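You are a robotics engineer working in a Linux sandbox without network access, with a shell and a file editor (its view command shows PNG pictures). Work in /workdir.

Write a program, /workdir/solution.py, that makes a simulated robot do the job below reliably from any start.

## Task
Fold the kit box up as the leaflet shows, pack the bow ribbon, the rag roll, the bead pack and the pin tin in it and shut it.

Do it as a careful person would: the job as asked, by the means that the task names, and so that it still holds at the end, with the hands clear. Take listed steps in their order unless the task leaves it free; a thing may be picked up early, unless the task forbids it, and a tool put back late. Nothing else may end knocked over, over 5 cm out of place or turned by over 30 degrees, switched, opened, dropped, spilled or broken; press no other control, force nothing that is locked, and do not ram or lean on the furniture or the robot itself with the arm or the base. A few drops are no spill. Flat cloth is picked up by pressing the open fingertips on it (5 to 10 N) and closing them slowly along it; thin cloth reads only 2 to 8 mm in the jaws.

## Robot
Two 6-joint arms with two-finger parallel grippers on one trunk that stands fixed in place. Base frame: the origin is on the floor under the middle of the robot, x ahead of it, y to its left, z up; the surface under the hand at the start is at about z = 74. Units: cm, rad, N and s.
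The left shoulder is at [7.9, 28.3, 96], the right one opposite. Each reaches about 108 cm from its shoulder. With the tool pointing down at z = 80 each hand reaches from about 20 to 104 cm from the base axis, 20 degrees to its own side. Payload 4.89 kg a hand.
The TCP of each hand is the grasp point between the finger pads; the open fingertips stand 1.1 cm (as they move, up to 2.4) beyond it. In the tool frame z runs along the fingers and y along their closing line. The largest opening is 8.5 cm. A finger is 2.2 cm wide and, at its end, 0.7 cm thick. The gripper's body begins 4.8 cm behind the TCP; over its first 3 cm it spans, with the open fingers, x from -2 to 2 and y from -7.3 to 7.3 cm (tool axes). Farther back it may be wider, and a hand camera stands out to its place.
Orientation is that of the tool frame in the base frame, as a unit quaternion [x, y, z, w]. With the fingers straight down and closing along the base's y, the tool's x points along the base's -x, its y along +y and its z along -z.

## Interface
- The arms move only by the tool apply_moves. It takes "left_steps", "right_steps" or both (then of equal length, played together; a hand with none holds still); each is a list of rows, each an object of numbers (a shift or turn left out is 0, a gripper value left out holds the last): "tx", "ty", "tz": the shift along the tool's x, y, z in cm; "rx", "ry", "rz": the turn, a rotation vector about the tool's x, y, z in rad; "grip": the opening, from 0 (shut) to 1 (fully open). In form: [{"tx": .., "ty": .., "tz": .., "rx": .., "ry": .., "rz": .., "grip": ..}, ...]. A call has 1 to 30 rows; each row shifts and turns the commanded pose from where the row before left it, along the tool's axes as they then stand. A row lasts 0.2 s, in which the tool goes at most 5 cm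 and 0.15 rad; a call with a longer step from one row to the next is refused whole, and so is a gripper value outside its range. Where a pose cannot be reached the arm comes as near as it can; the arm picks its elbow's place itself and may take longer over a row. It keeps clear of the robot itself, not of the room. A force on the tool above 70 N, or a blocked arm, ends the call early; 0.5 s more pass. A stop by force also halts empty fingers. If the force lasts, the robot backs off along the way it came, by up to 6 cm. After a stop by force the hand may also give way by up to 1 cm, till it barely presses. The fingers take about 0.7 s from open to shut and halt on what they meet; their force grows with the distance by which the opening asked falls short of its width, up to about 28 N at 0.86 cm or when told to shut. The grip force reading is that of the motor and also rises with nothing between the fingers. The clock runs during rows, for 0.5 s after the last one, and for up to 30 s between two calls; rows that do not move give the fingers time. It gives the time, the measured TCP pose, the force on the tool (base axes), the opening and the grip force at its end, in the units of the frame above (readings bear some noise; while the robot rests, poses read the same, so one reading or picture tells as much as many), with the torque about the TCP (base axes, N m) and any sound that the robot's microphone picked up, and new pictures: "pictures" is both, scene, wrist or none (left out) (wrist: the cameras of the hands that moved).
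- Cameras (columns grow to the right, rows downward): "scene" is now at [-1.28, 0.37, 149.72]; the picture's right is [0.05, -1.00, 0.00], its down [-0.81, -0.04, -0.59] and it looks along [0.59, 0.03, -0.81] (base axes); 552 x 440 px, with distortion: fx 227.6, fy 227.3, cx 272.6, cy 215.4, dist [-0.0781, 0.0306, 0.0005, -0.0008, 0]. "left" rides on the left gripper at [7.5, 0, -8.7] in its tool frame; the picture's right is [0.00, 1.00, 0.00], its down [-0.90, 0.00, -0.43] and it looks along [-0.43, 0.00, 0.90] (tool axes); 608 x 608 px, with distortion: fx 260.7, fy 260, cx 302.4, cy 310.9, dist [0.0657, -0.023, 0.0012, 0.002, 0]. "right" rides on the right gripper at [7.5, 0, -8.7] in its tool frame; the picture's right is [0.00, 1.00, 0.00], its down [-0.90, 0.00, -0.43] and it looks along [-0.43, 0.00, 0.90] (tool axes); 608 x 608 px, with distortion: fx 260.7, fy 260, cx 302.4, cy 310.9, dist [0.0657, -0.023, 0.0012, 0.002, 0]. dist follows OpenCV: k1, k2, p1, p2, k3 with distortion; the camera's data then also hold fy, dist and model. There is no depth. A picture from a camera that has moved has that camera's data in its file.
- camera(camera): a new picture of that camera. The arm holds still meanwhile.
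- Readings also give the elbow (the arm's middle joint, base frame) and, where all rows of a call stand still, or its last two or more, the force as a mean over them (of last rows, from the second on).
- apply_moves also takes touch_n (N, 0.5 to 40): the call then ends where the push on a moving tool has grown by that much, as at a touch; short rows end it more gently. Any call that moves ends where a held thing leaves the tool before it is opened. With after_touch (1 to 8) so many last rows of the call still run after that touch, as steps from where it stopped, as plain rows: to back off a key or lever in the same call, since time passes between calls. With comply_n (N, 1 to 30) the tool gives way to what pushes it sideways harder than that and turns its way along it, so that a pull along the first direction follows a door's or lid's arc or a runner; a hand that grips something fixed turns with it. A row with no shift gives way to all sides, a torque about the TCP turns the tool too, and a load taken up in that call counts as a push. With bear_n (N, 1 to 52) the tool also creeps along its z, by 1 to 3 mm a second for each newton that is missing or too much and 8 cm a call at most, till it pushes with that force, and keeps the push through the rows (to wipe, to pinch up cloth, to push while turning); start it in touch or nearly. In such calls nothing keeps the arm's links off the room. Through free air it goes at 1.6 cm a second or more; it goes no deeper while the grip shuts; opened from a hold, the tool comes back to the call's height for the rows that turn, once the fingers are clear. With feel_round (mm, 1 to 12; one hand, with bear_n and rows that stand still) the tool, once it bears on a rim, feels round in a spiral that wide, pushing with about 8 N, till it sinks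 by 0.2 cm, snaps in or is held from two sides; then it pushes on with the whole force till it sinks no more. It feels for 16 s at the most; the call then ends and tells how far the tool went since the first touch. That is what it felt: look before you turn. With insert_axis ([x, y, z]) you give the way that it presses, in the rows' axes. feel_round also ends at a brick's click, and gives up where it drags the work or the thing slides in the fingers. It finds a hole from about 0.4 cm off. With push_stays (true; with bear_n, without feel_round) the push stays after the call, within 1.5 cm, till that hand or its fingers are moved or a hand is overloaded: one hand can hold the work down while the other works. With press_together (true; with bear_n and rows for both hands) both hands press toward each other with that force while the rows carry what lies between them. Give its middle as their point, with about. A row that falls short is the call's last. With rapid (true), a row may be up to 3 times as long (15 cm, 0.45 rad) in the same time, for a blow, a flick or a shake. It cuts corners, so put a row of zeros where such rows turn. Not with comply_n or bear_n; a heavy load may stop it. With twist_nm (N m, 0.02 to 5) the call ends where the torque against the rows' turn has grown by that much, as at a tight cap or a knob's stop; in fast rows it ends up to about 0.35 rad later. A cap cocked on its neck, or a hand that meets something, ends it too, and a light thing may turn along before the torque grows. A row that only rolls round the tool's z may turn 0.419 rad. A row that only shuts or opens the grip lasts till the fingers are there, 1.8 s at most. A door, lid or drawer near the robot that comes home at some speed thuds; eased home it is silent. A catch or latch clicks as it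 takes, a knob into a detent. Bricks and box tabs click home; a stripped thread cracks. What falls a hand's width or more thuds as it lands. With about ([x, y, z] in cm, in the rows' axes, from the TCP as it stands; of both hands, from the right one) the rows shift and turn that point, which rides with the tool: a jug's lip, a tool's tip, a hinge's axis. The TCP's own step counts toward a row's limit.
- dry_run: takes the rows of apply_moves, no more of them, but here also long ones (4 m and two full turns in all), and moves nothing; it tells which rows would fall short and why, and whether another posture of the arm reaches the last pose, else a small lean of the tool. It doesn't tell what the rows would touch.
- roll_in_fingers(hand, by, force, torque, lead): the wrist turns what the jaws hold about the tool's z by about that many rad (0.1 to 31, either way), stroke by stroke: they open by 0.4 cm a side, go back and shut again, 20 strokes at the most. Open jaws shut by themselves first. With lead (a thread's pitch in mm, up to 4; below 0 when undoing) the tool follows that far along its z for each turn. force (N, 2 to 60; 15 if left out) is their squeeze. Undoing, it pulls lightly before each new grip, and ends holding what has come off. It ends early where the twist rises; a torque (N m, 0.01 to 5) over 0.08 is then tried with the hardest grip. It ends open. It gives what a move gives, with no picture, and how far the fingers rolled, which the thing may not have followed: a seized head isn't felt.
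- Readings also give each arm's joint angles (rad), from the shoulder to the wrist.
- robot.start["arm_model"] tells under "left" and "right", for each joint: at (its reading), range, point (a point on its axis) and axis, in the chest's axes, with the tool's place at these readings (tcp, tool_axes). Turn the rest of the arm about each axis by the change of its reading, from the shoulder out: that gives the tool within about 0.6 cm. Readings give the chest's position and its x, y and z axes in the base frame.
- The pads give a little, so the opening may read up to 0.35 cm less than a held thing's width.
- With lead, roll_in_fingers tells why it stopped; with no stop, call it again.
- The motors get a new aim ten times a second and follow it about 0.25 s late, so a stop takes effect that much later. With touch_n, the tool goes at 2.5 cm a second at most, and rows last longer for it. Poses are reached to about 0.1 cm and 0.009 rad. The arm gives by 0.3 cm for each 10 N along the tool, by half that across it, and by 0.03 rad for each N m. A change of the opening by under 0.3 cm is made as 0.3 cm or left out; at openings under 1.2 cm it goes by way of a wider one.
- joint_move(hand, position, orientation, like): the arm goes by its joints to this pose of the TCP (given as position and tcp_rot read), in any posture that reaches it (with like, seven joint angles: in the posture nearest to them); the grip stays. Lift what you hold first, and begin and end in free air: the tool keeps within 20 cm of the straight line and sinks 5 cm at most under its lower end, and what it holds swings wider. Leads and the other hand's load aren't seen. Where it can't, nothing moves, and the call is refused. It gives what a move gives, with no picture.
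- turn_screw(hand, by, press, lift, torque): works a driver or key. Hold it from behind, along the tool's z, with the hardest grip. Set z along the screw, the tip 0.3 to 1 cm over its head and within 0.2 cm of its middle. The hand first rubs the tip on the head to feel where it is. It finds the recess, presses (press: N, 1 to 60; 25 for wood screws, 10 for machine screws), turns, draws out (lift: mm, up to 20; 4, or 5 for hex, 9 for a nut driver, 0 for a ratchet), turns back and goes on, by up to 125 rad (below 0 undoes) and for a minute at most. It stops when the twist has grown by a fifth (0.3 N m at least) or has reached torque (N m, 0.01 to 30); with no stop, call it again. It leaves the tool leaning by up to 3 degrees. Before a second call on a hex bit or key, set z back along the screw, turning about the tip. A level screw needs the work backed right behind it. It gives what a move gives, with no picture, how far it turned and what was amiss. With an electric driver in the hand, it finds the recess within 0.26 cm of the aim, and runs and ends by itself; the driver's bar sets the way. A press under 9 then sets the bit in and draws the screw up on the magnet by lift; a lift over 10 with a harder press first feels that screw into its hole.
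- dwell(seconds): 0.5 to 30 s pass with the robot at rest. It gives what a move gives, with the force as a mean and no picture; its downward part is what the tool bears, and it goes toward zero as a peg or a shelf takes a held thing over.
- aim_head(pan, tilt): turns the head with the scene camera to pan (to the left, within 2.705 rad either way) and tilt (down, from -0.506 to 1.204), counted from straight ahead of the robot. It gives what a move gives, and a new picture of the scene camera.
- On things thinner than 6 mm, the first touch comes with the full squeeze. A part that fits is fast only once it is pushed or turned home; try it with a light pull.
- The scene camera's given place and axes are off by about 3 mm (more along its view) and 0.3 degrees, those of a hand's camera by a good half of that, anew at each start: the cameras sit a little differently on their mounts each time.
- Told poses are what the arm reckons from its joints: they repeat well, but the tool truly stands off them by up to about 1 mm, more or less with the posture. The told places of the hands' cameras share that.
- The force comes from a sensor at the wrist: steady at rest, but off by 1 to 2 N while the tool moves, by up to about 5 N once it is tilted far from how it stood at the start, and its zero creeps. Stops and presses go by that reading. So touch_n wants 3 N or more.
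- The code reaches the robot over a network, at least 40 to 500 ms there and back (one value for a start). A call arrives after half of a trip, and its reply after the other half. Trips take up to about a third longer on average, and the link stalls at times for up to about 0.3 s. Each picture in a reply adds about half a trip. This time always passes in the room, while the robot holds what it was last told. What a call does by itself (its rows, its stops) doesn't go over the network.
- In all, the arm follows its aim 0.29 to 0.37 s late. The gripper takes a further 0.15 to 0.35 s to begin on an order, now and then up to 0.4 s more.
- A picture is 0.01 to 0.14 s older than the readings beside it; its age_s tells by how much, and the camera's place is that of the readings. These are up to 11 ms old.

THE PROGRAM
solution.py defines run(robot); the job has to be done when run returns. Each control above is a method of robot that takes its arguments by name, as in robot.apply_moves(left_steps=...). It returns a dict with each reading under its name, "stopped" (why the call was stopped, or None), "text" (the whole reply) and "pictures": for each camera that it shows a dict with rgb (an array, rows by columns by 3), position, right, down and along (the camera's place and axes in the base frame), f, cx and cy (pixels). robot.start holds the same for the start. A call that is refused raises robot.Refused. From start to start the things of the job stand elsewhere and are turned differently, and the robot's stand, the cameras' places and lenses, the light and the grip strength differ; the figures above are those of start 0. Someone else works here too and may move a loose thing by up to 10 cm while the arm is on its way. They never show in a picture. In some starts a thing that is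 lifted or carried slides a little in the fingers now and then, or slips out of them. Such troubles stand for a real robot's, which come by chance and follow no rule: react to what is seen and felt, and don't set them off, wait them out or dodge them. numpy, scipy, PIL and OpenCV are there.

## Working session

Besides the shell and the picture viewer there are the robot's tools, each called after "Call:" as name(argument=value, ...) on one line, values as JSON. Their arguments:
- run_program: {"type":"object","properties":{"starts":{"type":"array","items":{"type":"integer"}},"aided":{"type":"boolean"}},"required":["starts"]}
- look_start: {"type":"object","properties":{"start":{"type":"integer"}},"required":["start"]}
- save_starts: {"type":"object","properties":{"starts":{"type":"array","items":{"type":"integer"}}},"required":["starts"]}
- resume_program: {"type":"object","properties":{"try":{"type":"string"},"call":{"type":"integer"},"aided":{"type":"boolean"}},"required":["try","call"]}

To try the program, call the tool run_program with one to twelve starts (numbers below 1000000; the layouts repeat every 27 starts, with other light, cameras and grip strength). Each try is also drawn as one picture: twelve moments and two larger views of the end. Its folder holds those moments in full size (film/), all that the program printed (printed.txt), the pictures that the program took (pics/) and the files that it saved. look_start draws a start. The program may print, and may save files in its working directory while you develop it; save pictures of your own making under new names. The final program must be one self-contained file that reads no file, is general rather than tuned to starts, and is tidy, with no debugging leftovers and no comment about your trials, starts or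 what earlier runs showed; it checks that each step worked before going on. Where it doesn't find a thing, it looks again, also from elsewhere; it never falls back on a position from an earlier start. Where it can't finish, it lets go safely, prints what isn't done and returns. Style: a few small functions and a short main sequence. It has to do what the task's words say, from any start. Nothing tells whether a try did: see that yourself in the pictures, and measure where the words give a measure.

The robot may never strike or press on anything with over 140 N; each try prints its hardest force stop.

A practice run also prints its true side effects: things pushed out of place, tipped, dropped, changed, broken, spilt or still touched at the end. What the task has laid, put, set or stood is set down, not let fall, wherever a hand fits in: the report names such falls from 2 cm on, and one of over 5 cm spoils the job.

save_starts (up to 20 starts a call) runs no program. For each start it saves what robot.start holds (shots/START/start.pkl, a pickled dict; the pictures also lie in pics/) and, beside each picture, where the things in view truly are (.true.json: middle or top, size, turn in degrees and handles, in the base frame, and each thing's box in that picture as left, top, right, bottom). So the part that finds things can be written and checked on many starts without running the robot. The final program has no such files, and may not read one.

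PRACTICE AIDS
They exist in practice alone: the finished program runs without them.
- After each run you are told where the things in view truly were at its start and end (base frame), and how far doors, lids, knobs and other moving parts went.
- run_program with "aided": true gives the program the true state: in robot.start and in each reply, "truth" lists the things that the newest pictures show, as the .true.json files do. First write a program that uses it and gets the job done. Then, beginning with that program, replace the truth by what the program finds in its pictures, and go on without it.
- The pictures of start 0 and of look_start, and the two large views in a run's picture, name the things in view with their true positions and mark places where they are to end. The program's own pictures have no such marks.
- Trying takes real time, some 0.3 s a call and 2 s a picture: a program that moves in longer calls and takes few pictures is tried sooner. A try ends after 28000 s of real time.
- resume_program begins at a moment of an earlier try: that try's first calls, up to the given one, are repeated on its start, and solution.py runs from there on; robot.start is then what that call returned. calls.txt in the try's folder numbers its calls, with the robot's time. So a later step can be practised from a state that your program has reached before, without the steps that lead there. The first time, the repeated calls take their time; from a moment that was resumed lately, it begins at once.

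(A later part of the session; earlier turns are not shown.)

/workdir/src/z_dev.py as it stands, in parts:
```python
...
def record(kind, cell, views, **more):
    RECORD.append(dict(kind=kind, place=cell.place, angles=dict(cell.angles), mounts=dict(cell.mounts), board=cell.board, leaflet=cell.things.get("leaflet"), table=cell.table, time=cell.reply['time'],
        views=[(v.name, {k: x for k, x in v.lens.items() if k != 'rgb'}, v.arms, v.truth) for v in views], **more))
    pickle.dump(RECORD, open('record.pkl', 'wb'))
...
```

```bash
cd /workdir; cat src/f_pack.py src/g_main.py src/z_dev.py
```

```text
# ---------------------------------------------------------------- packing

SLOTS = [np.array([x, y, 0.3]) for y in (3.8, -3.5) for x in (3.6, -3.6)]
NUDGES = sorted(np.array(list(itertools.product(*[np.linspace(-1.4, 1.4, 5)] * 2, [0]))), key=norm)
HOLD = rectangle(-9.1, 9.1, -7.3, 8.9)


def packed(cell, name):
    """Whether a good was seen in the box, clear of where the flap and the wings go in."""
    return name in cell.goods and depth_inside(HOLD, unplaced(placed(good_outline(name), cell.goods[name]), cell.place)).min() > 0


def avoid_goods(cell, but=None):
    cell.avoid(goods=np.concatenate([NOTHING] + [good_points(name, place) for name, place in cell.goods.items() if name != but]))


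def note_goods(cell, view, near):
    """Note the goods that a picture shows round a point; a faint match counts only where no other good is known."""
    for name, (score, (point, yaw)) in sorted(find_goods(view, near, cell.table).items(), key=lambda item: -item[1][0]):
        vacant = all(norm((point - at)[:2]) > 3.5 for other, (at, _) in cell.goods.items() if other != name)
        if score > (0.5 if name == 'rag roll' and name not in cell.goods and vacant else 0.65):
            boxed = depth_inside(PANELS['base'].outline, unplaced(point, cell.place)) > 0
            under = 0.3 if boxed else 0.9 if depth_inside(BOARD, unplaced(point, cell.board)) > -4 else 0
            cell.goods[name] = point + under * Z, yaw
    avoid_goods(cell)


def seek(cell, hand, names, *first):
    """Look for goods from above: at the given points, the board, the box and all round them."""
    middle = (cell.board[0] + cell.place[0]) / 2
    around = [middle + far * heading(way) for far in (20, 40) for way in range(0, 360, 60)]
    for spot in [*first, cell.board[0], cell.place[0], middle] + [spot for spot in around if depth_inside(cell.table, spot) > 0]:
        if all(name in cell.goods for name in names):
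            return
        try:
            note_goods(cell, view_from(cell, hand, unplaced(spot, cell.place) * [1, 1, 0] + 3 * Z, 0, 32, (8, 25, 40)), spot)
        except Failed:
            continue
    lost = [name for name in names if name not in cell.goods]
    if lost:
        raise Failed(f'the {lost[0]} is not to be seen')


def clear_of_others(cell, name, points):
    """Whether points of the box frame lie outside all the other goods."""
    points = placed(points, cell.place)
    return all(depth_inside(placed(good_outline(other), at), points).max() < 0 for other, at in cell.goods.items() if other != name)


def grasps(cell, name, place, turn, play):
    """Options for the jaws round a good at a place of the box frame, if they fit in there."""
    width = GOODS[name][1 - turn // 90 % 2]
    half = (width + play) / 2 + 0.9
    if not clear_of_others(cell, name, placed(sheet(rectangle(-1.4, 1.4, -half, half)), (place[0], place[1] + turn))):
        return []
    axes = {lean: upright(heading(place[1] + turn)) @ rot(Y, lean) for lean in (0, 20, -20, 35, -35)}
    poses = {lean: (place[0] + (1.6 + abs(sin(lean))) * Z + 1.2 * R[:, 2], R, width + play) for lean, R in axes.items()}
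    return [Option(abs(lean) / 40, [raised(pose, 7.8), pose], (lean, width)) for lean, pose in poses.items()]


def takes(cell, name):
    point, yaw = cell.goods[name]
    turns = range(0, 360, 90 if name == 'bead pack' else 30)
    return [option for turn in turns for option in grasps(cell, name, (unplaced(point, cell.place), yaw - cell.place[1]), turn, 2)]


def puts(cell, name):
    """Options as near as may be to the good's own slot in the box, or to another."""
    yaw, options = 90 * (GOODS[name][0] == GOODS[name][1]), []
    for (owner, slot), turn in itertools.product(zip(GOODS, SLOTS), (0, 90, 180, 270)):
        for nudge in NUDGES:
            rim = placed(1.13 * sheet(good_outline(name)), (slot + nudge, yaw))
            found = depth_inside(HOLD, rim).min() > 0 and clear_of_others(cell, name, rim) and grasps(cell, name, (slot + nudge, yaw), turn, 0.9)
            if found:
                options += [option._replace(cost=option.cost + norm(nudge) / 4 + 1.5 * (owner != name)) for option in found]
                break
    return options


def putting(cell, name):
    """The task of setting a good into the box, for the hands and grasps that can also take it."""
    card, options = standing(card_points(cell.angles)), takes(cell, name)
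    able = {hand: {rated.option.data for rated in cell.ranked(hand, options, cell.place, card, card) if rated.room > 0.3} for hand in SIDE}
    hands = [hand for hand in SIDE if len(able[hand]) >= max(map(len, able.values())) / 2]
    common = set.intersection(*(able[hand] for hand in hands)) or able[hands[0]]
    return Task(cell.angles, [put for put in puts(cell, name) if put.data in common and put.cost < 1.5], hands=hands)


def carrying(cell, name):
    pairs = itertools.product(takes(cell, name), puts(cell, name))
    jobs = [Option(take.cost + put.cost, take.poses + put.poses, take.data[1]) for take, put in pairs if take.data == put.data]
    return Task(cell.angles, jobs)


def transfer(cell, hand, take, path, put, width):
    """Grip a good, carry it along a path, and lower it till it touches, wherever that path has ended."""
    def holding():
        return abs(cell.reply[hand + '_finger_gap'] - width) < 0.6
    cell.move(hand, [gaping(take, width - 1.5)] * 6)
    if holding():
        cell.move(hand, [gaping(pose, width - 1.5) for pose in path + [raised(put, 2.5)] * 2], step=2.5, holding=True)
    if holding():
        cell.move(hand, [raised(cell.aim[hand], put[0][2] - 0.2 - cell.aim[hand][0][2])], touch_n=5, holding=True)


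def carry(cell, name):
    """Set a good into the box, if a last look shows it where it was; gives the hand and where the good should now be."""
    avoid_goods(cell, but=name)
    choice = cell.choose(carrying(cell, name), cell.place)
    cell.bring(choice)
    hand, (_, poses, width), (point, yaw) = choice.hand, choice.job, cell.goods.pop(name)
    over, take, above, put = posed(poses, cell.place)
    path = cell.route(hand, above, load=2.5)
    note_goods(cell, cell.view(hand), point)
    now, turn = cell.goods.get(name, (NOTHING[0], 0))
    if path and norm(now - point) < 1.3 and abs(sin(turn - yaw)) < 0.15:
        del cell.goods[name]
        take = shifted(take, now - point)
        if cell.move(hand, [shifted(over, now - point), take], touch_n=8):
            transfer(cell, hand, take, [over] + path, put, width)
        free = gaping(cell.aim[hand], width + 0.9)
        cell.move(hand, [free] * 5 + [raised(free, max(0, TABLE + 9 - free[0][2]))], step=2.5)
        point = free[0]
        note_goods(cell, cell.view(hand), point)
    return hand, point


def pack(cell):
    """Carry the goods into the box, till one look shows all of them there."""
    hand, spots = 'left', ()
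    for _ in range(3):
        cell.goods.clear()
        seek(cell, hand, GOODS, *spots)
        loose = [name for name in GOODS if not packed(cell, name)]
        if not loose:
            cell.goods.clear()
            return avoid_goods(cell)
        make_room(cell, *(putting(cell, name) for name in loose))
        for name in [name for name in loose for _ in range(5)]:
            if not packed(cell, name):
                hand, spot = carry(cell, name)
                seek(cell, hand, [name], spot)
        look(cell, hand)
        spots = cell.place[0],
    raise Failed('the goods do not stay in the box')


# ---------------------------------------------------------------- the job

def stand_clear(cell):
    """Open both hands and take them away."""
    for hand in SIDE:
        tip, R, gap = cell.aim[hand]
        if tip[2] < TABLE + 20:
            free = tip, R, min(gap + 2, 8.5)
            cell.move(hand, [free] * 4 + [backed(free, 8)], step=2)
    for hand in SIDE:
        path = cell.route(hand, parking(hand, 25))
        if path:
            cell.move(hand, path)


def persist(cell, step, details):
    """Do a step; after a failure stand back, look again and take it up anew."""
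    for tries_left in (2, 1, 0):
        try:
            if tries_left < 2:
                stand_clear(cell)
                if step is not survey:
                    look(cell, 'right')
            return step(cell, *details)
        except (Failed, cell.robot.Refused):
            if not tries_left:
                raise


def run(robot):
    cell = Cell(robot)
    steps = [('find the kit', survey, ()), ('raise the sides', raise_sides, ())]
    steps += [(f'turn the {name} in', fold_ear, (name,)) for name in EARS]
    steps += [('roll the front wall in', roll_in, ())]
    steps += [(f'raise the {name}', fold_up, (name, 88, 146, 0.5, 168)) for name in WINGS]
    steps += [('bend the flap', fold_up, ('flap', 58, 132, 0.5, 0)), ('raise the back wall', tip_over, ('back', 28)),
              ('pack the goods', pack, ()), ('shut the lid', shut_lid, ())]
    for k, (_, step, details) in enumerate(steps):
        try:
            persist(cell, step, details)
        except (Failed, robot.Refused) as reason:
            print(f'Stopped because {reason}. Not done:', ', '.join(name for name, _, _ in steps[k:]))
            break
    stand_clear(cell)


# ---------------------------------------------------------------- DEV
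import pickle, sys, time
np.set_printoptions(precision=1, suppress=True, linewidth=200)
TRUE, RECORD, VERBOSE = {}, [], ('tuck_in',)
TNAME = {'front': 'front wall', 'top': 'wall top', 'inner': 'inner wall', 'back': 'back wall', 'flap': 'lid flap', 'left wing': 'left lid wing', 'right wing': 'right lid wing'}
PIVOT = {'base': (0, 0), 'front': (0, -9.16), 'top': (0, -14.46), 'inner': (0, -15.14), 'back': (0, 9.16), 'lid': (0, 14.45), 'flap': (0, 31.75), 'left side': (-10.15, 0), 'right side': (10.15, 0), 'left wing': (-9.7, 23.1), 'right wing': (9.7, 23.1),
 'left front ear': (-12.88, -8.82), 'right front ear': (12.88, -8.82), 'left back ear': (-12.88, 8.82), 'right back ear': (12.88, 8.82)}
SHORT = {n: ''.join(w[0] for w in n.split()) if ' ' in n else n[:2] for n in PANELS}
def tname(n): return 'kit box' if n == 'base' else 'kit box ' + TNAME.get(n, n)
_shown = Cell.shown
def shown(self, camera):
    v = _shown(self, camera); tr = self.reply.get('truth') or []
    if isinstance(tr, dict): tr = tr.get('things', [])
    v.truth = {t['name']: t for t in tr}; TRUE.update(v.truth); v.time = self.reply['time']
    return v
Cell.shown = shown
def true_state(cell, views):
    new = {}
    for v in views: new.update(v.truth)
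    angles = dict(cell.angles); known = {n: new[tname(n)]['now'] for n in PANELS if n != 'base' and tname(n) in new}
    angles.update(known); P, Q = [], []
    for n, (parent, crease, way, _) in PANELS.items():
        t = new.get(tname(n))
        if t: P.append(on_panel(parent or 'base', angles, np.array([*PIVOT[n], 0.15]))[:2]); Q.append(t.get('pivot', t['centre'])[:2])
    if len(P) < 3: return None, angles, known
    P, Q = np.array(P), np.array(Q); p, q = P - P.mean(0), Q - Q.mean(0)
    yaw = np.degrees(np.arctan2((p[:, 0] * q[:, 1] - p[:, 1] * q[:, 0]).sum(), (p * q).sum()))
    yaw = cell.place[1] + (yaw - cell.place[1] + 180) % 360 - 180
    return (np.r_[Q.mean(0) - rot(Z, yaw)[:2, :2] @ P.mean(0), TABLE], yaw), angles, known
def record(kind, cell, views, **more):
    RECORD.append(dict(kind=kind, place=cell.place, angles=dict(cell.angles), mounts=dict(cell.mounts), board=cell.board, leaflet=cell.things.get("leaflet"), table=cell.table, time=cell.reply['time'],
        views=[(v.name, {k: x for k, x in v.lens.items() if k != 'rgb'}, v.arms, v.truth) for v in views], **more))
    pickle.dump(RECORD, open('record.pkl', 'wb'))
def say(cell, *a): print('[%.0f]' % cell.reply['time'], *a, flush=True)
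_move = Cell.move
def move(self, hand, poses, step=4.5, holding=False, **options):
    done = _move(self, hand, poses, step, holding, **options)
    extra = [l for l in self.reply['text'].split('\n') if l and not l.startswith(('time', 'left_', 'right_', 'chest', 'head', 'left joints', 'right joints')) and not l.startswith('stops so far')]
    if 'touch_n' not in options: extra = [l for l in extra if 'changed by as much' not in l]
    f = sys._getframe(1); f = f.f_back if f.f_code.co_name in ('work', 'move') else f
    if extra and ('bear_n' not in options or not done): say(self, '   !', hand, f.f_code.co_name, f.f_lineno, ' | '.join(extra)[:200], self.force(hand) @ rot(Z, self.place[1]))
    elif norm(self.force(hand)) > 45 or f.f_code.co_name in VERBOSE: say(self, '   ! force', hand, f.f_code.co_name, f.f_lineno, self.force(hand) @ rot(Z, self.place[1]), 'gap %.1f' % self.reply[hand + '_finger_gap'])
    return done
Cell.move = move
_approach = approach
def approach(cell, task):
    c = _approach(cell, task); say(cell, sys._getframe(1).f_code.co_name, c.hand, 'room %.1f cost %.1f' % (c.room, c.job.cost)); return c
_slide = slide
def slide(cell, step):
    say(cell, 'slide', step); goal = stepped(cell.place, step); _slide(cell, step)
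    say(cell, '   short by', (goal[0] - cell.place[0])[:2], '%.0f' % (goal[1] - cell.place[1]))
def changes(a, b): return ' '.join('%s=%.0f' % (SHORT[n], b[n]) for n in PANELS if abs(a[n] - b[n]) > 2)
_measure, _fit, _unmoved, _note_goods, _transfer, SCORES = measure, fit, unmoved, note_goods, transfer, []
def fit(*a):
    out = _fit(*a); SCORES.append(out[0]); return out
def measure(cell, views, expected):
    before, old = cell.place, {**cell.angles, **{n: -99 for n in expected}}; SCORES.clear()
    place, angles, known = true_state(cell, views)
    record('measure', cell, views, expected=expected, true=(place, known), trust=cell.trust)
    ok = _measure(cell, views, expected); err = ''
    if place:
        d = np.r_[unplaced(cell.place[0], place)[:2], cell.place[1] - place[1]]
        err = ' '.join('%s:%.0f/%.0f' % (SHORT[n], cell.angles[n], a) for n, a in known.items() if abs(cell.angles[n] - a) > 3.5) + (' OFF %s' % d if norm(d * [1, 1, 0.4]) > 0.3 else '')
    say(cell, '      ', changes(old, cell.angles) if ok else 'NO FIT', 'moved %.1f %.1f %.1f' % (*unplaced(cell.place[0], before)[:2], cell.place[1] - before[1]), 's', *['%.2f' % s for s in SCORES], '|| ' + err if err else '')
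    return ok
def unmoved(cell, hand, least=0.5):
    ok = _unmoved(cell, hand, least); views = [cell.shown(hand)]; place, angles, known = true_state(cell, views)
    record('glance', cell, views, true=(place, known))
    if not ok: say(cell, '   glance says moved', place and (place[0] - cell.place[0])[:2])
    return ok
def note_goods(cell, view, near):
    old = dict(cell.goods); _note_goods(cell, view, near); record('goods', cell, [view], near=near, goods=dict(cell.goods)); out = []
    for n, p in cell.goods.items():
        t = view.truth.get(n)
        if old.get(n) is not p: out.append(n.split()[-1][:3] + ('*' if packed(cell, n) else '') + (' err %s' % (p[0] - t['centre'])[:2] if t and norm((p[0] - t['centre'])[:2]) > 0.6 else '') + (' jump %.1f' % norm(old[n][0] - p[0]) if n in old and norm(old[n][0] - p[0]) > 1.3 else ''))
    say(cell, '   goods', sys._getframe(1).f_code.co_name, ', '.join(out))
def transfer(cell, hand, take, path, put, width):
    _transfer(cell, hand, take, path, put, width); say(cell, 'transfer', hand, width, 'gap %.1f' % cell.reply[hand + '_finger_gap'], 'high %.1f' % (cell.aim[hand][0] - put[0])[2], cell.force(hand))
_stand_clear = stand_clear
def stand_clear(cell):
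    import traceback
    say(cell, 'END', sys._getframe(1).f_code.co_name, FAILS[-1:], changes(dict.fromkeys(PANELS, 0), cell.angles), 'cpu %.0f' % time.process_time()); _stand_clear(cell)
import builtins, os
LOG = open('log.txt', 'w') if os.path.basename(sys.argv[0]) != '-c' and not os.path.exists('src') else sys.stdout
def say(cell, *a): print('[%.0f]' % cell.reply['time'], *a, flush=True, file=LOG)
def restore(robot, run):
    cell = Cell(robot); past = [r for r in pickle.load(open(f'/workdir/runs/{run}/record.pkl', 'rb')) if r['time'] <= robot.start['time'] + 0.5]
    last = [r for r in past if r['kind'] == 'measure'][-1]
    cell.place, cell.angles, cell.board, cell.mounts = last['true'][0] or last['place'], {**last['angles'], **last['true'][1]}, last['board'], last['mounts']; cell.trust = last.get('trust', cell.trust)
    for r in past:
        for v in r['views']: TRUE.update(v[3])
    leaf = TRUE.get('box leaflet')
    cell.avoid(board=placed(sheet(BOARD + 0.9 * Z), cell.board), goods=placed(sheet(rectangle(-3, 3, -15.5, 15.5, 3.4)), cell.board))
    if 'leaflet' in last: cell.avoid(leaflet=last['leaflet']); cell.table = last['table']; cell.avoid(walls=wall_points(cell.table))
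    return cell
def traced(cell, hand, poses, every=2, step=4.5, tag='', pics=()):
    for i in range(0, len(poses), every):
        cell.work(hand, poses[i:i + every], step)
        got = unplaced(cell.measured(hand)[0], cell.place) - poses[i:i + every][-1][0]
        say(cell, tag, i, cell.force(hand) @ rot(Z, cell.place[1]), 'tq', 100 * np.array(cell.reply[hand + '_wrist_torque']) @ rot(Z, cell.place[1]), 'gap %.2f ff %.0f' % (cell.reply[hand + '_finger_gap'], cell.reply[hand + '_finger_force']), 'off mm', 10 * got)
        if i in pics:
            v = cell.view(hand); say(cell, '    ', {SHORT[n]: round(v.truth[tname(n)]['now']) for n in PANELS if n != 'base' and tname(n) in v.truth})
FAILS = []
Failed.__init__ = lambda self, *a: (FAILS.append(a[0]), print('      failed:', a[0], [sys._getframe(k).f_code.co_name for k in (1, 2, 3)], file=LOG, flush=True))[0]
_resume = Cell.resume
def resume(self, hand, gap):
    old = self.aim[hand]; _resume(self, hand, gap)
    if sys._getframe(1).f_code.co_name == 'travel' and norm(self.aim[hand][0] - old[0]) > 0.6: say(self, '  sync', hand, self.aim[hand][0] - old[0], 'mrad %.0f' % (1000 * np.abs(self.aim[hand][1] - old[1]).max()))
Cell.resume = resume
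```

```bash
cd /workdir; grep -n '!' runs/103_start109/log.txt | head -20; ls runs/103_start109 | head; ls shots | head -40; cat mock.py; python3 - <<'E'
import pickle, numpy as np
L = pickle.load(open('layouts.pkl','rb'))
print(type(L), len(L))
k = list(L)[0] if isinstance(L, dict) else 0
print(L[k])
E
```

```text
47:[941]    ! right lock_in 1289 heard: click, click [-0.4 -0.1 -0.3]
73:[1303]    ! right travel 633 the right wrist leant on something, up to 30 N | stopped in row 13 (right hand): the arm was blocked; the commanded pose is now the measured one [-0.1  2.6  1.1]
75:[1308]    ! right travel 633 the right wrist leant on something, up to 14 N [-2.   0.2 -1.1]
80:[1364]    ! right travel 633 the right wrist leant on something, up to 40 N | stopped in row 12 (right hand): the arm was blocked; the commanded pose is now the measured one [0.1 2.6 1.6]
89:[1520]    ! right transfer 1578 stopped in row 1 (right hand): the force on the tool changed by as much as was asked; the commanded pose now lies on the row's line, as far along as the tool got [-0.4 -0.2  0.7]
96:[1574]    ! right transfer 1578 stopped in row 1 (right hand): the force on the tool changed by as much as was asked; the commanded pose now lies on the row's line, as far along as the tool got [-0.4  0.1  1. ]
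110:[1729]    ! force left tuck_in 1427 [-1.7  0.4  0.7] gap 4.4
111:[1732]    ! force right tuck_in 1428 [0.  1.9 0.8] gap 7.0
112:[1735]    ! force left tuck_in 1429 [-2.  -2.6  1.2] gap 3.2
113:[1741]    ! force left tuck_in 1430 [-1.4 -0.4  1.1] gap 5.3
114:[1742]    ! force left tuck_in 1432 [-1.6 -0.3  0.9] gap 5.3
115:[1744]    ! force right tuck_in 1433 [0.2 1.1 0.5] gap 7.0
calls.txt
film
film.png
log.txt
pics
printed.txt
record.pkl
solution.py
0
1
10
11
12
13
14
15
16
17
18
19
2
20
21
22
23
24
25
26
3
4
5
6
7
8
9
"""Offline walk through the whole job with a robot that follows every row."""
import sys, time, pickle, os, glob, traceback
import numpy as np
src=''.join(open(f).read() for f in sorted(glob.glob('src/[a-f]_*.py')))
exec(compile(src,'all','exec'))
from devutil import truth, start
np.set_printoptions(precision=1, suppress=True)
LOG=[]
class Robot:
    def __init__(s, st): s.start=dict(st); s.start.pop('pictures')
    def dwell(s, seconds): return s.start
def move(self, hand, poses, step=4.5, holding=False, **o):
    sp,j=arm_spheres(hand,poses); ap=apart(sp,arm_spheres(OTHER[hand],[self.aim[OTHER[hand]]])[0]).min()
    fx=(self.fixtures.query(sp[:,4:])[0]-RADII[4:]).min()
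    if os.environ.get('DBG') and j.min()<-0.2: print(hand,j,wrist_roll(hand,*stack(poses)))
    if min(j.min(),ap,fx)<-0.2: LOG.append('!%s j%.1f a%.1f f%.1f'%(sys._getframe(2).f_code.co_name,j.min(),ap,fx))
    self.rows_=getattr(self,'rows_',0)+len(list(self.rows(hand,poses,step)))
    self.aim[hand]=poses[-1]; self.reply[hand+'_finger_gap']=0.9
    f=sys._getframe(1)
    if f.f_code.co_name=='transfer':
        v=f.f_back.f_locals; self.reply[hand+'_finger_gap']=v['width']
        if o.get('touch_n')==5: self.true_goods[v['name']]=(poses[-1][0]-1.2*poses[-1][1][:,2])*[1,1,0]+74.3*Z,self.place[1]; LOG.append('%s%.1f/%.1f'%(hand[0],v['choice'].room,v['choice'].job.cost))
    return True
Cell.resume=lambda self,hand,gap: None
Cell.move=move; Cell.view=lambda self,c: None
measure=lambda cell,views,expected: True
unmoved=lambda cell,hand,least=0: True
_slide=slide
def slide(cell,step):
    LOG.append('slide%s'%step); _slide(cell,step)
_approach=approach
def approach(cell,task,*later):
    c=_approach(cell,task,*later); LOG.append('%s%.1f'%(c.hand[0],c.room)); return c
def explain(cell,task):
    for hand in task.hands:
      for h,opts,card in ((hand,task.jobs,task.untouched),(OTHER[hand],task.pins,task.card)):
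        rows=[]
        for o in opts:
            P=posed(o.poses,cell.place); sp,room=cell.room(h,P,cell.place,task.card,card,task.tips); j=arm_spheres(h,P)[1]
            th=cell.fixtures.query(sp)[0]-RADII; th[:,:4]+=1
            rows.append((room.min(),room,j,th.min(1),th.argmin(1)))
        if rows: print('   ',h,'job' if opts is task.jobs else 'pin','room %s joints %s things %s %s'%max(rows,key=lambda r:r[0])[1:])
_choose=Cell.choose
def choose(self,task,place):
    self.last=task; return _choose(self,task,place)
Cell.choose=choose
def layout(s):
    if not os.path.exists('layouts.pkl'): raise SystemExit('no layouts')
    return pickle.load(open('layouts.pkl','rb'))[s]
def note_goods(cell,view,near):
    for n,p in cell.true_goods.items():
        if norm((p[0]-near)[:2])<24: cell.goods[n]=p
    avoid_goods(cell)
def walk(s):
    L=layout(s); cell=Cell(Robot(start(s))); cell.place=L['box']; cell.table=L['table']; cell.true_goods=dict(L['goods']); cell.board=L['board']
    cell.avoid(board=placed(sheet(BOARD+0.9*Z),L['board']),walls=wall_points(L['table']*[1,0.97,1]+[3,0,0]),leaflet=leaflet_points(L['leaflet']),goods=placed(sheet(rectangle(-3, 3, -15.5, 15.5, 3.4)), cell.board))
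    steps=[(raise_sides,)]+[(fold_ear,n) for n in EARS]+[(tip_over,'front',35),(roll_in,)]+[(fold_up,n,88,146,0.5,168) for n in WINGS]+[(fold_up,'flap',58,132,0.5,0),(tip_over,'back',28),*[(pack,)]*int(os.environ.get('PACK',1)),(shut_lid,)]
    if os.environ.get('ONLY'):
        steps=steps[-2:]; cell.angles.update({**dict.fromkeys(SIDES+EARS+ROLL+WINGS,90.),'flap':71,'back':33})
    t=time.time(); LOG.clear()
    try:
        for f,*a in steps:
            LOG.append('| '+(''.join(w[0] for w in a[0].split()) if a else f.__name__[:4])+':'); f(cell,*a)
        LOG.append('OK')
    except Failed as e: explain(cell,cell.last); LOG.append('FAILED %s in %s'%(e,[f.name for f in traceback.extract_tb(sys.exc_info()[2])][1:]))
    out=[]
    for l in LOG:
        if not out or out[-1]!=l: out.append(l)
    print(s,' '.join(out),'%.0fs %d rows'%(time.time()-t,cell.rows_),flush=True); return cell
if __name__=='__main__':
    for s in (map(int,sys.argv[1:]) if sys.argv[1:] else range(27)): walk(s)
<class 'dict'> 27
{'box': (array([75. , -6.9, 74. ]), -140.0), 'board': (array([53., 15., 74.]), -27), 'leaflet': (array([95.,  5., 74.]), -57), 'table': array([[111.42388155, -77.42388155,   0.        ],
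       [164.45689014, -24.39087297,   0.        ],
       [ 72.53300859,  67.53300859,   0.        ],
       [ 19.5       ,  14.5       ,   0.        ]]), 'goods': {'bow ribbon': (array([57.6, 25.5, 74.9]), 246.0), 'rag roll': (array([54.2, 17.7, 74.9]), 246.0), 'bead pack': (array([50.8, 10.2, 74.9]), 246.0), 'pin tin': (array([47.4,  2.7, 74.9]), 246.0)}}
```

```bash
cd /workdir; cat runs/103_start122/log.txt | head -90
```

```text
[56]         moved 0.8 -0.1 1.0 s 0.72 
[64] fold_up right room 2.4 cost 0.8
[88]        ls=6 moved 0.1 -0.0 -0.7 s 0.80 
[93] fold_up right room 2.4 cost 0.8
[118]        ls=7 moved 1.5 0.3 1.3 s 0.80 
[129] fold_up right room 2.1 cost 0.3
[153]        ls=10 moved 1.1 -0.0 -0.0 s 0.78 
[158] fold_up right room 2.2 cost 0.3
[181]        ls=12 moved 1.5 0.1 0.4 s 0.78 
[186] fold_up right room 1.8 cost 0.0
[208]        ls=14 moved 1.5 0.2 0.7 s 0.78 
[208] slide [-2.  0.  0.]
[232]         moved -0.1 -0.1 -0.7 s 0.72 
[232]    short by [ 0.1 -0.1] 1
[238] fold_up right room 2.4 cost 0.3
[261]        ls=17 moved 0.9 0.1 0.4 s 0.78 
[266] fold_up right room 1.4 cost 0.0
[292]        ls=15 moved 2.2 0.1 0.8 s 0.78 
[292] slide [-4.  0.  0.]
[315]         moved 0.0 -0.1 -1.8 s 0.73 
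[315]    short by [ 0.1 -0. ] 2
[322] fold_up right room 2.2 cost 0.3
[345]        ls=19 moved 1.6 0.1 0.2 s 0.78 
[350] fold_up right room 1.7 cost 0.0
[409]        ls=20 moved 4.8 -0.0 -0.0 s 0.27 0.75 
[409] slide [-6.  0.  0.]
[436]         moved 0.9 -0.3 -1.4 s 0.73 
[436]    short by [0.9 0.4] 1
[442] fold_up right room 2.0 cost 0.3
[502]        ls=15 moved 1.5 0.1 -0.1 s 0.77 
      failed: the left side does not stand ['fold_up', 'raise_sides', 'persist']
[502] END persist ['the left side does not stand'] ls=15 rfe=2 cpu 14
[521]         moved 0.0 -0.0 -0.1 s 0.73 
[527] fold_up right room 0.5 cost 0.0
[550]        ls=20 moved 0.9 0.1 0.5 s 0.77 
[550] slide [-4.  0.  0.]
[574]         moved 0.2 -0.1 -1.3 s 0.72 
[574]    short by [0.2 0.1] 1
[581] fold_up right room 2.4 cost 0.8
[640]        ls=88 lfe=-13 lbe=-13 moved -0.0 -0.1 -0.1 s 0.75 
[640] slide [-8. -2. -6.]
[677]         moved 0.1 0.0 -0.3 s 0.74 
[677]    short by [0.  0.1] 0
[681] fold_up left room 1.5 cost 0.3
[701]        rs=-1 moved -0.1 0.0 0.6 s 0.79 
[705] fold_up left room 1.6 cost 0.3
[725]        rs=0 moved -0.3 -0.0 0.0 s 0.82 
[729] fold_up left room 1.5 cost 0.3
[751]        rs=3 moved 0.0 0.0 0.7 s 0.76 
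[755] fold_up left room 1.7 cost 0.3
[775]        rs=10 moved -0.6 0.0 -0.3 s 0.77 
[779] fold_up left room 2.3 cost 1.1
[799]        rs=11 moved -1.4 -0.0 -0.6 s 0.78 
[804] fold_up left room 1.9 cost 0.8
[823]        rs=14 moved -0.9 -0.1 -0.0 s 0.77 
[828] fold_up left room 0.8 cost 0.3
[848]        rs=17 moved -1.1 0.1 -0.5 s 0.77 
[848] slide [2. 0. 0.]
[867]         moved 0.0 -0.1 -0.3 s 0.75 
[867]    short by [ 0.1 -0.1] 0
[870] fold_up left room 1.8 cost 0.8
[891]        rs=19 moved -1.8 0.1 -0.6 s 0.78 
[891] slide [2. 0. 0.]
[910]         moved 0.2 -0.1 0.1 s 0.74 
[910]    short by [0.2 0.1] -0
[914] fold_up left room 2.2 cost 0.8
[988]        rs=18 moved -1.3 -0.2 0.8 s 0.75 
[992] fold_up left room 0.7 cost 0.3
[1012]        rs=20 moved -1.1 0.1 -0.3 s 0.77 
      failed: the right side does not stand ['fold_up', 'raise_sides', 'persist']
[1012] END persist ['the right side does not stand'] ls=89 lfe=-13 lbe=-14 rs=20 cpu 27
[1037]         moved 0.0 -0.0 -0.1 s 0.72 
[1037] slide [2. 0. 0.]
[1072]         moved 0.0 -0.0 -0.1 s 0.76 
[1072]    short by [ 0. -0.] 0
[1075] fold_up left room 1.8 cost 0.8
[1150]        rs=87 rfe=-11 rbe=-12 moved -0.0 -0.1 0.0 s 0.75 
[1168] fold_ear left room 2.5 cost 0.0
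[1221]        lfe=91 moved 0.2 -0.0 0.4 s 0.74 
[1236] fold_ear left room 1.7 cost 0.0
[1288]        rfe=92 moved 0.1 0.0 -0.0 s 0.73 
[1288] slide [ 2.  0. -6.]
[1308]        lfe=90 moved 0.2 0.1 -0.0 s 0.76 
[1308]    short by [0.1 0.2] 0
[1323] fold_ear right room 2.1 cost 0.0
[1369]        lbe=90 moved 0.0 -0.1 0.1 s 0.76 
[1386] fold_ear right room 2.5 cost 0.0
[1431]        ls=87 rbe=93 moved -0.0 0.0 0.1 s 0.72 
[1431] slide [-2.  4.  0.]
[1454]         moved 0.1 -0.1 -0.3 s 0.77 
```

```bash
cd /workdir; for s in 109 111 112 114 117 121 122 123 124 125 126 128; do echo -n "$s: "; grep -oE '(ls|rs|lw|rw|fl)=[-0-9]+' runs/103_start$s/log.txt | head -34 | tr '\n' ' '; echo; done; head -40 runs/103_start122/calls.txt | cut -c1-250
```

```text
109: rs=8 rs=12 rs=16 rs=17 rs=19 rs=86 ls=8 ls=12 ls=16 ls=19 ls=86 ls=89 rs=90 lw=11 lw=18 lw=22 lw=77 lw=91 rw=11 rw=18 rw=23 rw=78 rw=92 fl=13 fl=21 fl=25 fl=68 fl=69 lw=88 fl=71 fl=71 ls=90 lw=88 rs=90 
111: ls=-2 ls=6 ls=11 ls=16 ls=18 ls=21 ls=87 rs=7 rs=10 rs=14 rs=17 rs=17 rs=19 rs=85 lw=10 lw=17 lw=22 lw=25 lw=77 lw=95 rw=9 rw=16 rw=20 rw=24 rw=77 rw=93 fl=12 fl=18 fl=23 fl=69 fl=45 fl=45 ls=90 lw=88 
112: rs=7 rs=11 rs=14 rs=17 rs=19 rs=87 ls=4 rs=81 ls=10 rs=84 ls=13 ls=15 ls=18 ls=20 ls=85 rs=89 ls=86 ls=88 lw=6 lw=14 lw=12 lw=24 lw=80 lw=94 rw=9 rw=17 rw=22 rw=25 rw=77 rw=93 fl=5 fl=19 fl=22 fl=68 
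114: rs=-2 rs=3 rs=9 rs=15 rs=17 rs=20 rs=85 ls=7 ls=14 ls=17 ls=21 ls=83 ls=90 rs=88 lw=12 lw=19 lw=24 lw=77 lw=94 rw=11 rw=17 rw=23 rw=77 rw=93 fl=13 fl=13 fl=25 fl=68 fl=69 fl=71 fl=71 ls=90 lw=93 rs=90 
117: ls=6 ls=10 ls=15 ls=17 ls=21 ls=87 ls=90 rs=8 rs=11 rs=15 ls=78 rs=18 ls=82 rs=20 ls=87 rs=87 ls=87 lw=6 lw=18 lw=24 lw=77 lw=93 rw=10 rw=16 rw=21 rw=25 rw=78 rw=93 fl=11 fl=19 fl=24 fl=68 fl=69 fl=73 
121: rs=7 rs=10 rs=14 rs=15 rs=16 rs=17 rs=19 rs=86 ls=7 ls=11 ls=15 rs=87 ls=16 ls=19 ls=89 lw=11 lw=19 lw=24 lw=77 lw=94 rw=10 rw=16 rw=21 rw=24 rw=78 rw=94 fl=12 fl=18 fl=23 fl=69 fl=71 fl=51 fl=51 ls=90 
122: ls=6 ls=7 ls=10 ls=12 ls=14 ls=17 ls=15 ls=19 ls=20 ls=15 ls=15 ls=20 ls=88 rs=-1 rs=0 rs=3 rs=10 rs=11 rs=14 rs=17 rs=19 rs=18 rs=20 ls=89 rs=20 rs=87 ls=87 lw=10 lw=18 lw=23 lw=78 lw=92 rw=9 rw=16 
123: ls=6 ls=7 ls=14 ls=15 ls=15 ls=19 ls=87 rs=5 rs=10 ls=84 rs=13 rs=15 rs=18 ls=90 rs=18 rs=20 ls=87 rs=86 rs=85 rs=87 lw=10 lw=17 lw=21 lw=25 lw=76 lw=93 rw=12 rw=18 rw=22 rw=78 rw=94 fl=9 fl=17 fl=22 
124: ls=-2 rs=3 rs=11 rs=14 rs=12 rs=20 rs=87 ls=6 rs=84 ls=12 ls=17 ls=20 ls=84 lw=11 lw=18 lw=22 lw=27 lw=78 lw=94 rw=11 rw=17 rw=21 rw=24 rw=80 rw=92 fl=11 fl=15 fl=24 fl=69 fl=70 fl=72 fl=72 ls=90 lw=94 
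125: ls=8 ls=13 ls=17 ls=20 ls=86 rs=7 rs=12 rs=14 rs=17 rs=20 rs=84 ls=89 rs=89 lw=12 lw=19 lw=25 lw=74 lw=92 rw=11 rw=17 rw=22 rw=25 rw=76 rw=91 fl=9 fl=15 fl=21 fl=25 fl=68 fl=69 fl=69 ls=90 lw=92 rs=90 
126: rs=4 rs=9 rs=11 rs=12 rs=16 rs=17 rs=19 rs=87 ls=7 ls=12 ls=17 ls=20 ls=87 rs=89 rs=90 ls=90 lw=11 lw=17 lw=22 lw=78 lw=91 rw=11 rw=12 rw=18 rw=23 rw=78 rw=93 fl=10 fl=19 fl=23 fl=69 fl=70 fl=71 fl=71 
128: ls=7 ls=12 ls=16 ls=20 ls=87 rs=4 rs=5 rs=11 ls=90 rs=14 ls=87 rs=17 rs=20 rs=86 rs=89 lw=9 lw=17 lw=22 lw=27 lw=78 lw=93 rw=10 rw=18 rw=23 rw=77 rw=92 fl=12 fl=20 fl=24 fl=63 lw=94 fl=69 fl=76 fl=76 
1 1.5 s apply_moves
2 2.4 s apply_moves
3 7.1 s apply_moves
4 13.2 s apply_moves
5 14.3 s aim_head
6 14.4 s camera
7 23.2 s apply_moves
8 24.7 s apply_moves
9 24.8 s camera
10 28.0 s apply_moves
11 28.1 s camera
12 32.2 s apply_moves
13 32.3 s camera
14 38.7 s apply_moves
15 38.8 s camera
16 45.6 s apply_moves
17 48.1 s apply_moves
18 51.4 s apply_moves
19 51.4 s camera
20 56.0 s apply_moves
21 56.1 s camera
22 63.6 s apply_moves
23 63.7 s camera
24 66.5 s apply_moves
25 73.3 s apply_moves
26 74.2 s apply_moves
27 76.3 s apply_moves
28 82.2 s apply_moves
29 82.3 s camera
30 88.0 s apply_moves
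31 88.1 s camera
32 92.6 s apply_moves
33 92.7 s camera
34 95.5 s apply_moves
35 101.8 s apply_moves
36 103.8 s apply_moves
37 110.5 s apply_moves
38 114.0 s apply_moves
39 114.1 s camera
40 118.1 s apply_moves
```

```bash
cd /workdir; cat devutil.py; python3 - <<'E'
import pickle, numpy as np
np.set_printoptions(precision=1, suppress=True, linewidth=200)
L = pickle.load(open('layouts.pkl','rb'))
import cv2
for s in (109,111,112,114,117,121,122,123,124,125,126,128):
    R=pickle.load(open(f'runs/103_start{s}/record.pkl','rb'))
    t=R[-1]['table']
    r=cv2.minAreaRect(np.float32(t[:,:2]))
    print(s, s%27, 'found', np.round(r[0]), np.round(r[1]), round(r[2]), '| layout', L[s%27]['table'][:,:2].ravel())
E
ls shots/1; cat shots/1/pics/*scene*.true.json | head -c 1500
```

```text
import json,pickle,numpy as np,cv2
from PIL import Image
def truth(s):
    T={}
    for c in ['scene','left','right']:
        for t in json.load(open(f'shots/{s}/pics/000_{c}.true.json'))['things']: T[t['name']]=t
    return T
def start(s): return pickle.load(open(f'shots/{s}/start.pkl','rb'))
def loadpic(path):
    d=json.load(open(path+'.json')); d={k:(np.array(v,float) if isinstance(v,list) else v) for k,v in d.items()}
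    d['rgb']=np.array(Image.open(path+'.png').convert('RGB')); return d
def project(pic,P):
    d=np.asarray(P,float)-pic['position']; z=d@pic['along']; zz=np.where(z>0.1,z,np.nan)
    x=d@pic['right']/zz; y=d@pic['down']/zz
    k1,k2,p1,p2,k3=pic['dist']; r2=x*x+y*y; g=1+k1*r2+k2*r2*r2+k3*r2**3
    g=np.where(r2<2.6,g,np.nan)
    return np.stack([pic['f']*(x*g+2*p1*x*y+p2*(r2+2*x*x))+pic['cx'],pic['fy']*(y*g+p1*(r2+2*y*y)+2*p2*x*y)+pic['cy']],-1)
def rz(a): return np.array([[np.cos(a),-np.sin(a),0],[np.sin(a),np.cos(a),0],[0,0,1]])
def ortho(pic,c,yaw,xr,yr,ppc,z):
    xs=np.arange(xr[0],xr[1],1/ppc); ys=np.arange(yr[1],yr[0],-1/ppc)
    X,Y=np.meshgrid(xs,ys); P=np.stack([X,Y,0*X],-1)@rz(yaw).T+[c[0],c[1],z]
    uv=np.nan_to_num(project(pic,P),nan=-9).astype(np.float32)
    return cv2.remap(pic['rgb'],uv[...,0],uv[...,1],cv2.INTER_CUBIC)
def montage(ims,cols,path,scale=1):
    ims=[Image.fromarray(m) if isinstance(m,np.ndarray) else (Image.open(m) if isinstance(m,str) else m) for m in ims]
    w=max(m.size[0] for m in ims);h=max(m.size[1] for m in ims)
    W=Image.new('RGB',(w*cols,h*((len(ims)+cols-1)//cols)))
    for i,m in enumerate(ims): W.paste(m,((i%cols)*w,(i//cols)*h))
    if scale!=1: W=W.resize((int(W.size[0]*scale),int(W.size[1]*scale)),Image.LANCZOS)
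    W.save(path)
109 1 found [ 81. -62.] [105. 137.] 0 | layout [  29. -124.  104. -124.  104.    6.   29.    6.]
111 3 found [94. -3.] [ 81. 127.] 45 | layout [111.4 -77.4 164.5 -24.4  72.5  67.5  19.5  14.5]
112 4 found [ 65. -57.] [ 81. 127.] 1 | layout [  24. -124.   99. -124.   99.    6.   24.    6.]
114 6 found [ 64. -62.] [126.  79.] 90 | layout [  24. -129.   99. -129.   99.    1.   24.    1.]
117 9 found [ 60. -56.] [125.  81.] 90 | layout [  20. -124.   95. -124.   95.    6.   20.    6.]
121 13 found [92.  5.] [ 79. 127.] 45 | layout [110.9 -70.9 164.  -17.9  72.   74.   19.   21. ]
122 14 found [92.  6.] [ 80. 126.] 45 | layout [110.9 -70.9 164.  -17.9  72.   74.   19.   21. ]
123 15 found [93. -9.] [ 80. 127.] 45 | layout [111.9 -83.9 165.  -30.9  73.   61.   20.    8. ]
124 16 found [ 60. -56.] [125.  80.] 90 | layout [  19. -123.   94. -123.   94.    7.   19.    7.]
125 17 found [93. -9.] [ 80. 127.] 45 | layout [112.4 -84.4 165.5 -31.4  73.5  60.5  20.5   7.5]
126 18 found [ 60. -68.] [125.  79.] 90 | layout [  19. -133.   94. -133.   94.   -3.   19.   -3.]
128 20 found [ 59. -62.] [ 80. 126.] 0 | layout [  19. -128.   94. -128.   94.    2.   19.    2.]
pics
start.pkl
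{"time_s": 0.0, "things": [{"name": "kit box", "centre": [47.4, -51.3, 74.1], "size": [20.3, 18.3, 0.3], "yaw": 170.0, "tilt": 0, "foot_top_z": [74.0, 74.3], "box": [292, 173, 356, 231]}, {"name": "bow ribbon", "centre": [69.0, -13.4, 76.1], "size": [5.4, 5.4, 2.5], "yaw": 106.0, "tilt": 0, "foot_top_z": [74.9, 77.4], "box": [188, 186, 206, 203]}, {"name": "kit box inside", "top": [47.4, -51.5, 74.3], "size": [17.6, 14.6], "yaw": 170.0}, {"name": "rag roll", "centre": [60.8, -15.8, 76.2], "size": [5.2, 5.2, 2.6], "yaw": 106.0, "tilt": 0, "foot_top_z": [74.9, 77.5], "box": [203, 200, 221, 217]}, {"name": "bead pack", "centre": [53.0, -18.0, 76.1], "size": [6.0, 4.4, 2.4], "yaw": 106.0, "tilt": 0, "foot_top_z": [74.9, 77.3], "box": [216, 212, 241, 235]}, {"name": "pin tin", "centre": [45.0, -20.3, 76.0], "size": [5.0, 5.0, 2.2], "yaw": 106.0, "tilt": 0, "foot_top_z": [74.9, 77.1], "box": [238, 231, 255, 248]}, {"name": "kit box back wall", "centre": [45.3, -63.0, 74.1], "moves": "turns", "axis": [-0.98, 0.18, 0.0], "pivot": [45.8, -60.3, 74.1], "now": -0.0, "shut_open": [90.0, 0.0], "box": [339, 171, 361, 197]}, {"name": "kit box lid", "centre": [43.4, -74.1, 74.1], "moves": "turns", "axis": [-0.98, 0.18, 0.0], "pivot": [44.9, -65.6, 74.1], "now": 0.0, "shut_open": [90.0, 0.0], "box": [353, 168, 425, 199]}, {"name": "kit box left back ear", "centre": [58.0, -65.1, 74.1], "handles": [[56.5, -67.2, 74.1]], "moves": "turns", "axis": [-0.98, 0.18, 0.0], "pivot": [58.5, -62.3, 74.1]
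```

```bash
cd /workdir; ls runs/103_start109/pics | head -24 | tr '\n' ' '; cat mont.py; cat replay.py | head -30; python3 - <<'E'
import pickle, numpy as np
np.set_printoptions(precision=0, suppress=True, linewidth=200)
for s in (109,112,114):
    R=pickle.load(open(f'runs/103_start{s}/record.pkl','rb'))
    print(s, R[-1]['table'][:,:2].tolist())
E
```

```text
000_left.json 000_left.png 000_right.json 000_right.png 000_scene.json 000_scene.png 007_scene.json 007_scene.png 008_scene.json 008_scene.png 014_left.json 014_left.png 017_left.json 017_left.png 019_left.json 019_left.png 022_right.json 022_right.png 028_right.json 028_right.png 030_right.json 030_right.png 034_right.json 034_right.png import sys,glob,cv2,numpy as np
d=glob.glob(f"runs/{sys.argv[1]}*")[0]; size=int(sys.argv[2]); ims=[]
for n in sys.argv[3:]:
    f=glob.glob(f'{d}/pics/{n}*.png')[0]; im=cv2.imread(f); im=cv2.resize(im,(size,size*im.shape[0]//im.shape[1]),interpolation=cv2.INTER_AREA)
    im=np.pad(im,((0,size-im.shape[0]),(0,0),(0,0))); cv2.putText(im,n,(5,20),0,0.6,(0,255,255),2); ims.append(im)
c=min(len(ims),max(1,1250//size))
while len(ims)%c: ims.append(0*ims[0])
cv2.imwrite('m1.png',np.vstack([np.hstack(ims[i:i+c]) for i in range(0,len(ims),c)]))
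"""Cell from a record, with the mock robot."""
import os,sys
from mock import *
import mock
def from_record(run, k=-1, kind='measure'):
    R=pickle.load(open(f'runs/{run}/record.pkl','rb')); r=[r for r in R if r['kind']==kind][k]; s=int(run.split('start')[1])%27
    cell=Cell(Robot(start(s))); cell.place,cell.angles,cell.board,cell.table=r['place'],dict(r['angles']),r['board'],r['table']
    if r['true'][0]: cell.place=r['true'][0]
    cell.angles.update(r['true'][1]); cell.true_goods=dict(layout(s)['goods'])
    cell.avoid(board=placed(sheet(BOARD+0.9*Z),cell.board),leaflet=r['leaflet'],goods=placed(sheet(rectangle(-3, 3, -15.5, 15.5, 3.4)), cell.board))
    cell.avoid(walls=wall_points(cell.table))
    for h in SIDE: cell.aim[h]=parking(h,55)
    return cell,R
109 [[29.0, 6.0], [29.0, -116.0], [30.0, -119.0], [31.0, -120.0], [130.0, -130.0], [134.0, -130.0], [134.0, -128.0], [110.0, 2.0], [109.0, 6.0], [105.0, 7.0], [64.0, 7.0]]
112 [[24.0, -10.0], [25.0, -120.0], [26.0, -121.0], [31.0, -121.0], [84.0, -119.0], [105.0, -110.0], [105.0, 4.0], [104.0, 6.0], [55.0, 6.0], [25.0, 5.0], [24.0, 3.0]]
114 [[24.0, 1.0], [24.0, -124.0], [25.0, -125.0], [37.0, -125.0], [67.0, -123.0], [98.0, -120.0], [103.0, -34.0], [103.0, 1.0]]
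```

```bash
cd /workdir; python3 mont.py 103_start109 610 000_scene 007_scene 008_scene 028_right
```

```text
(no output)
```

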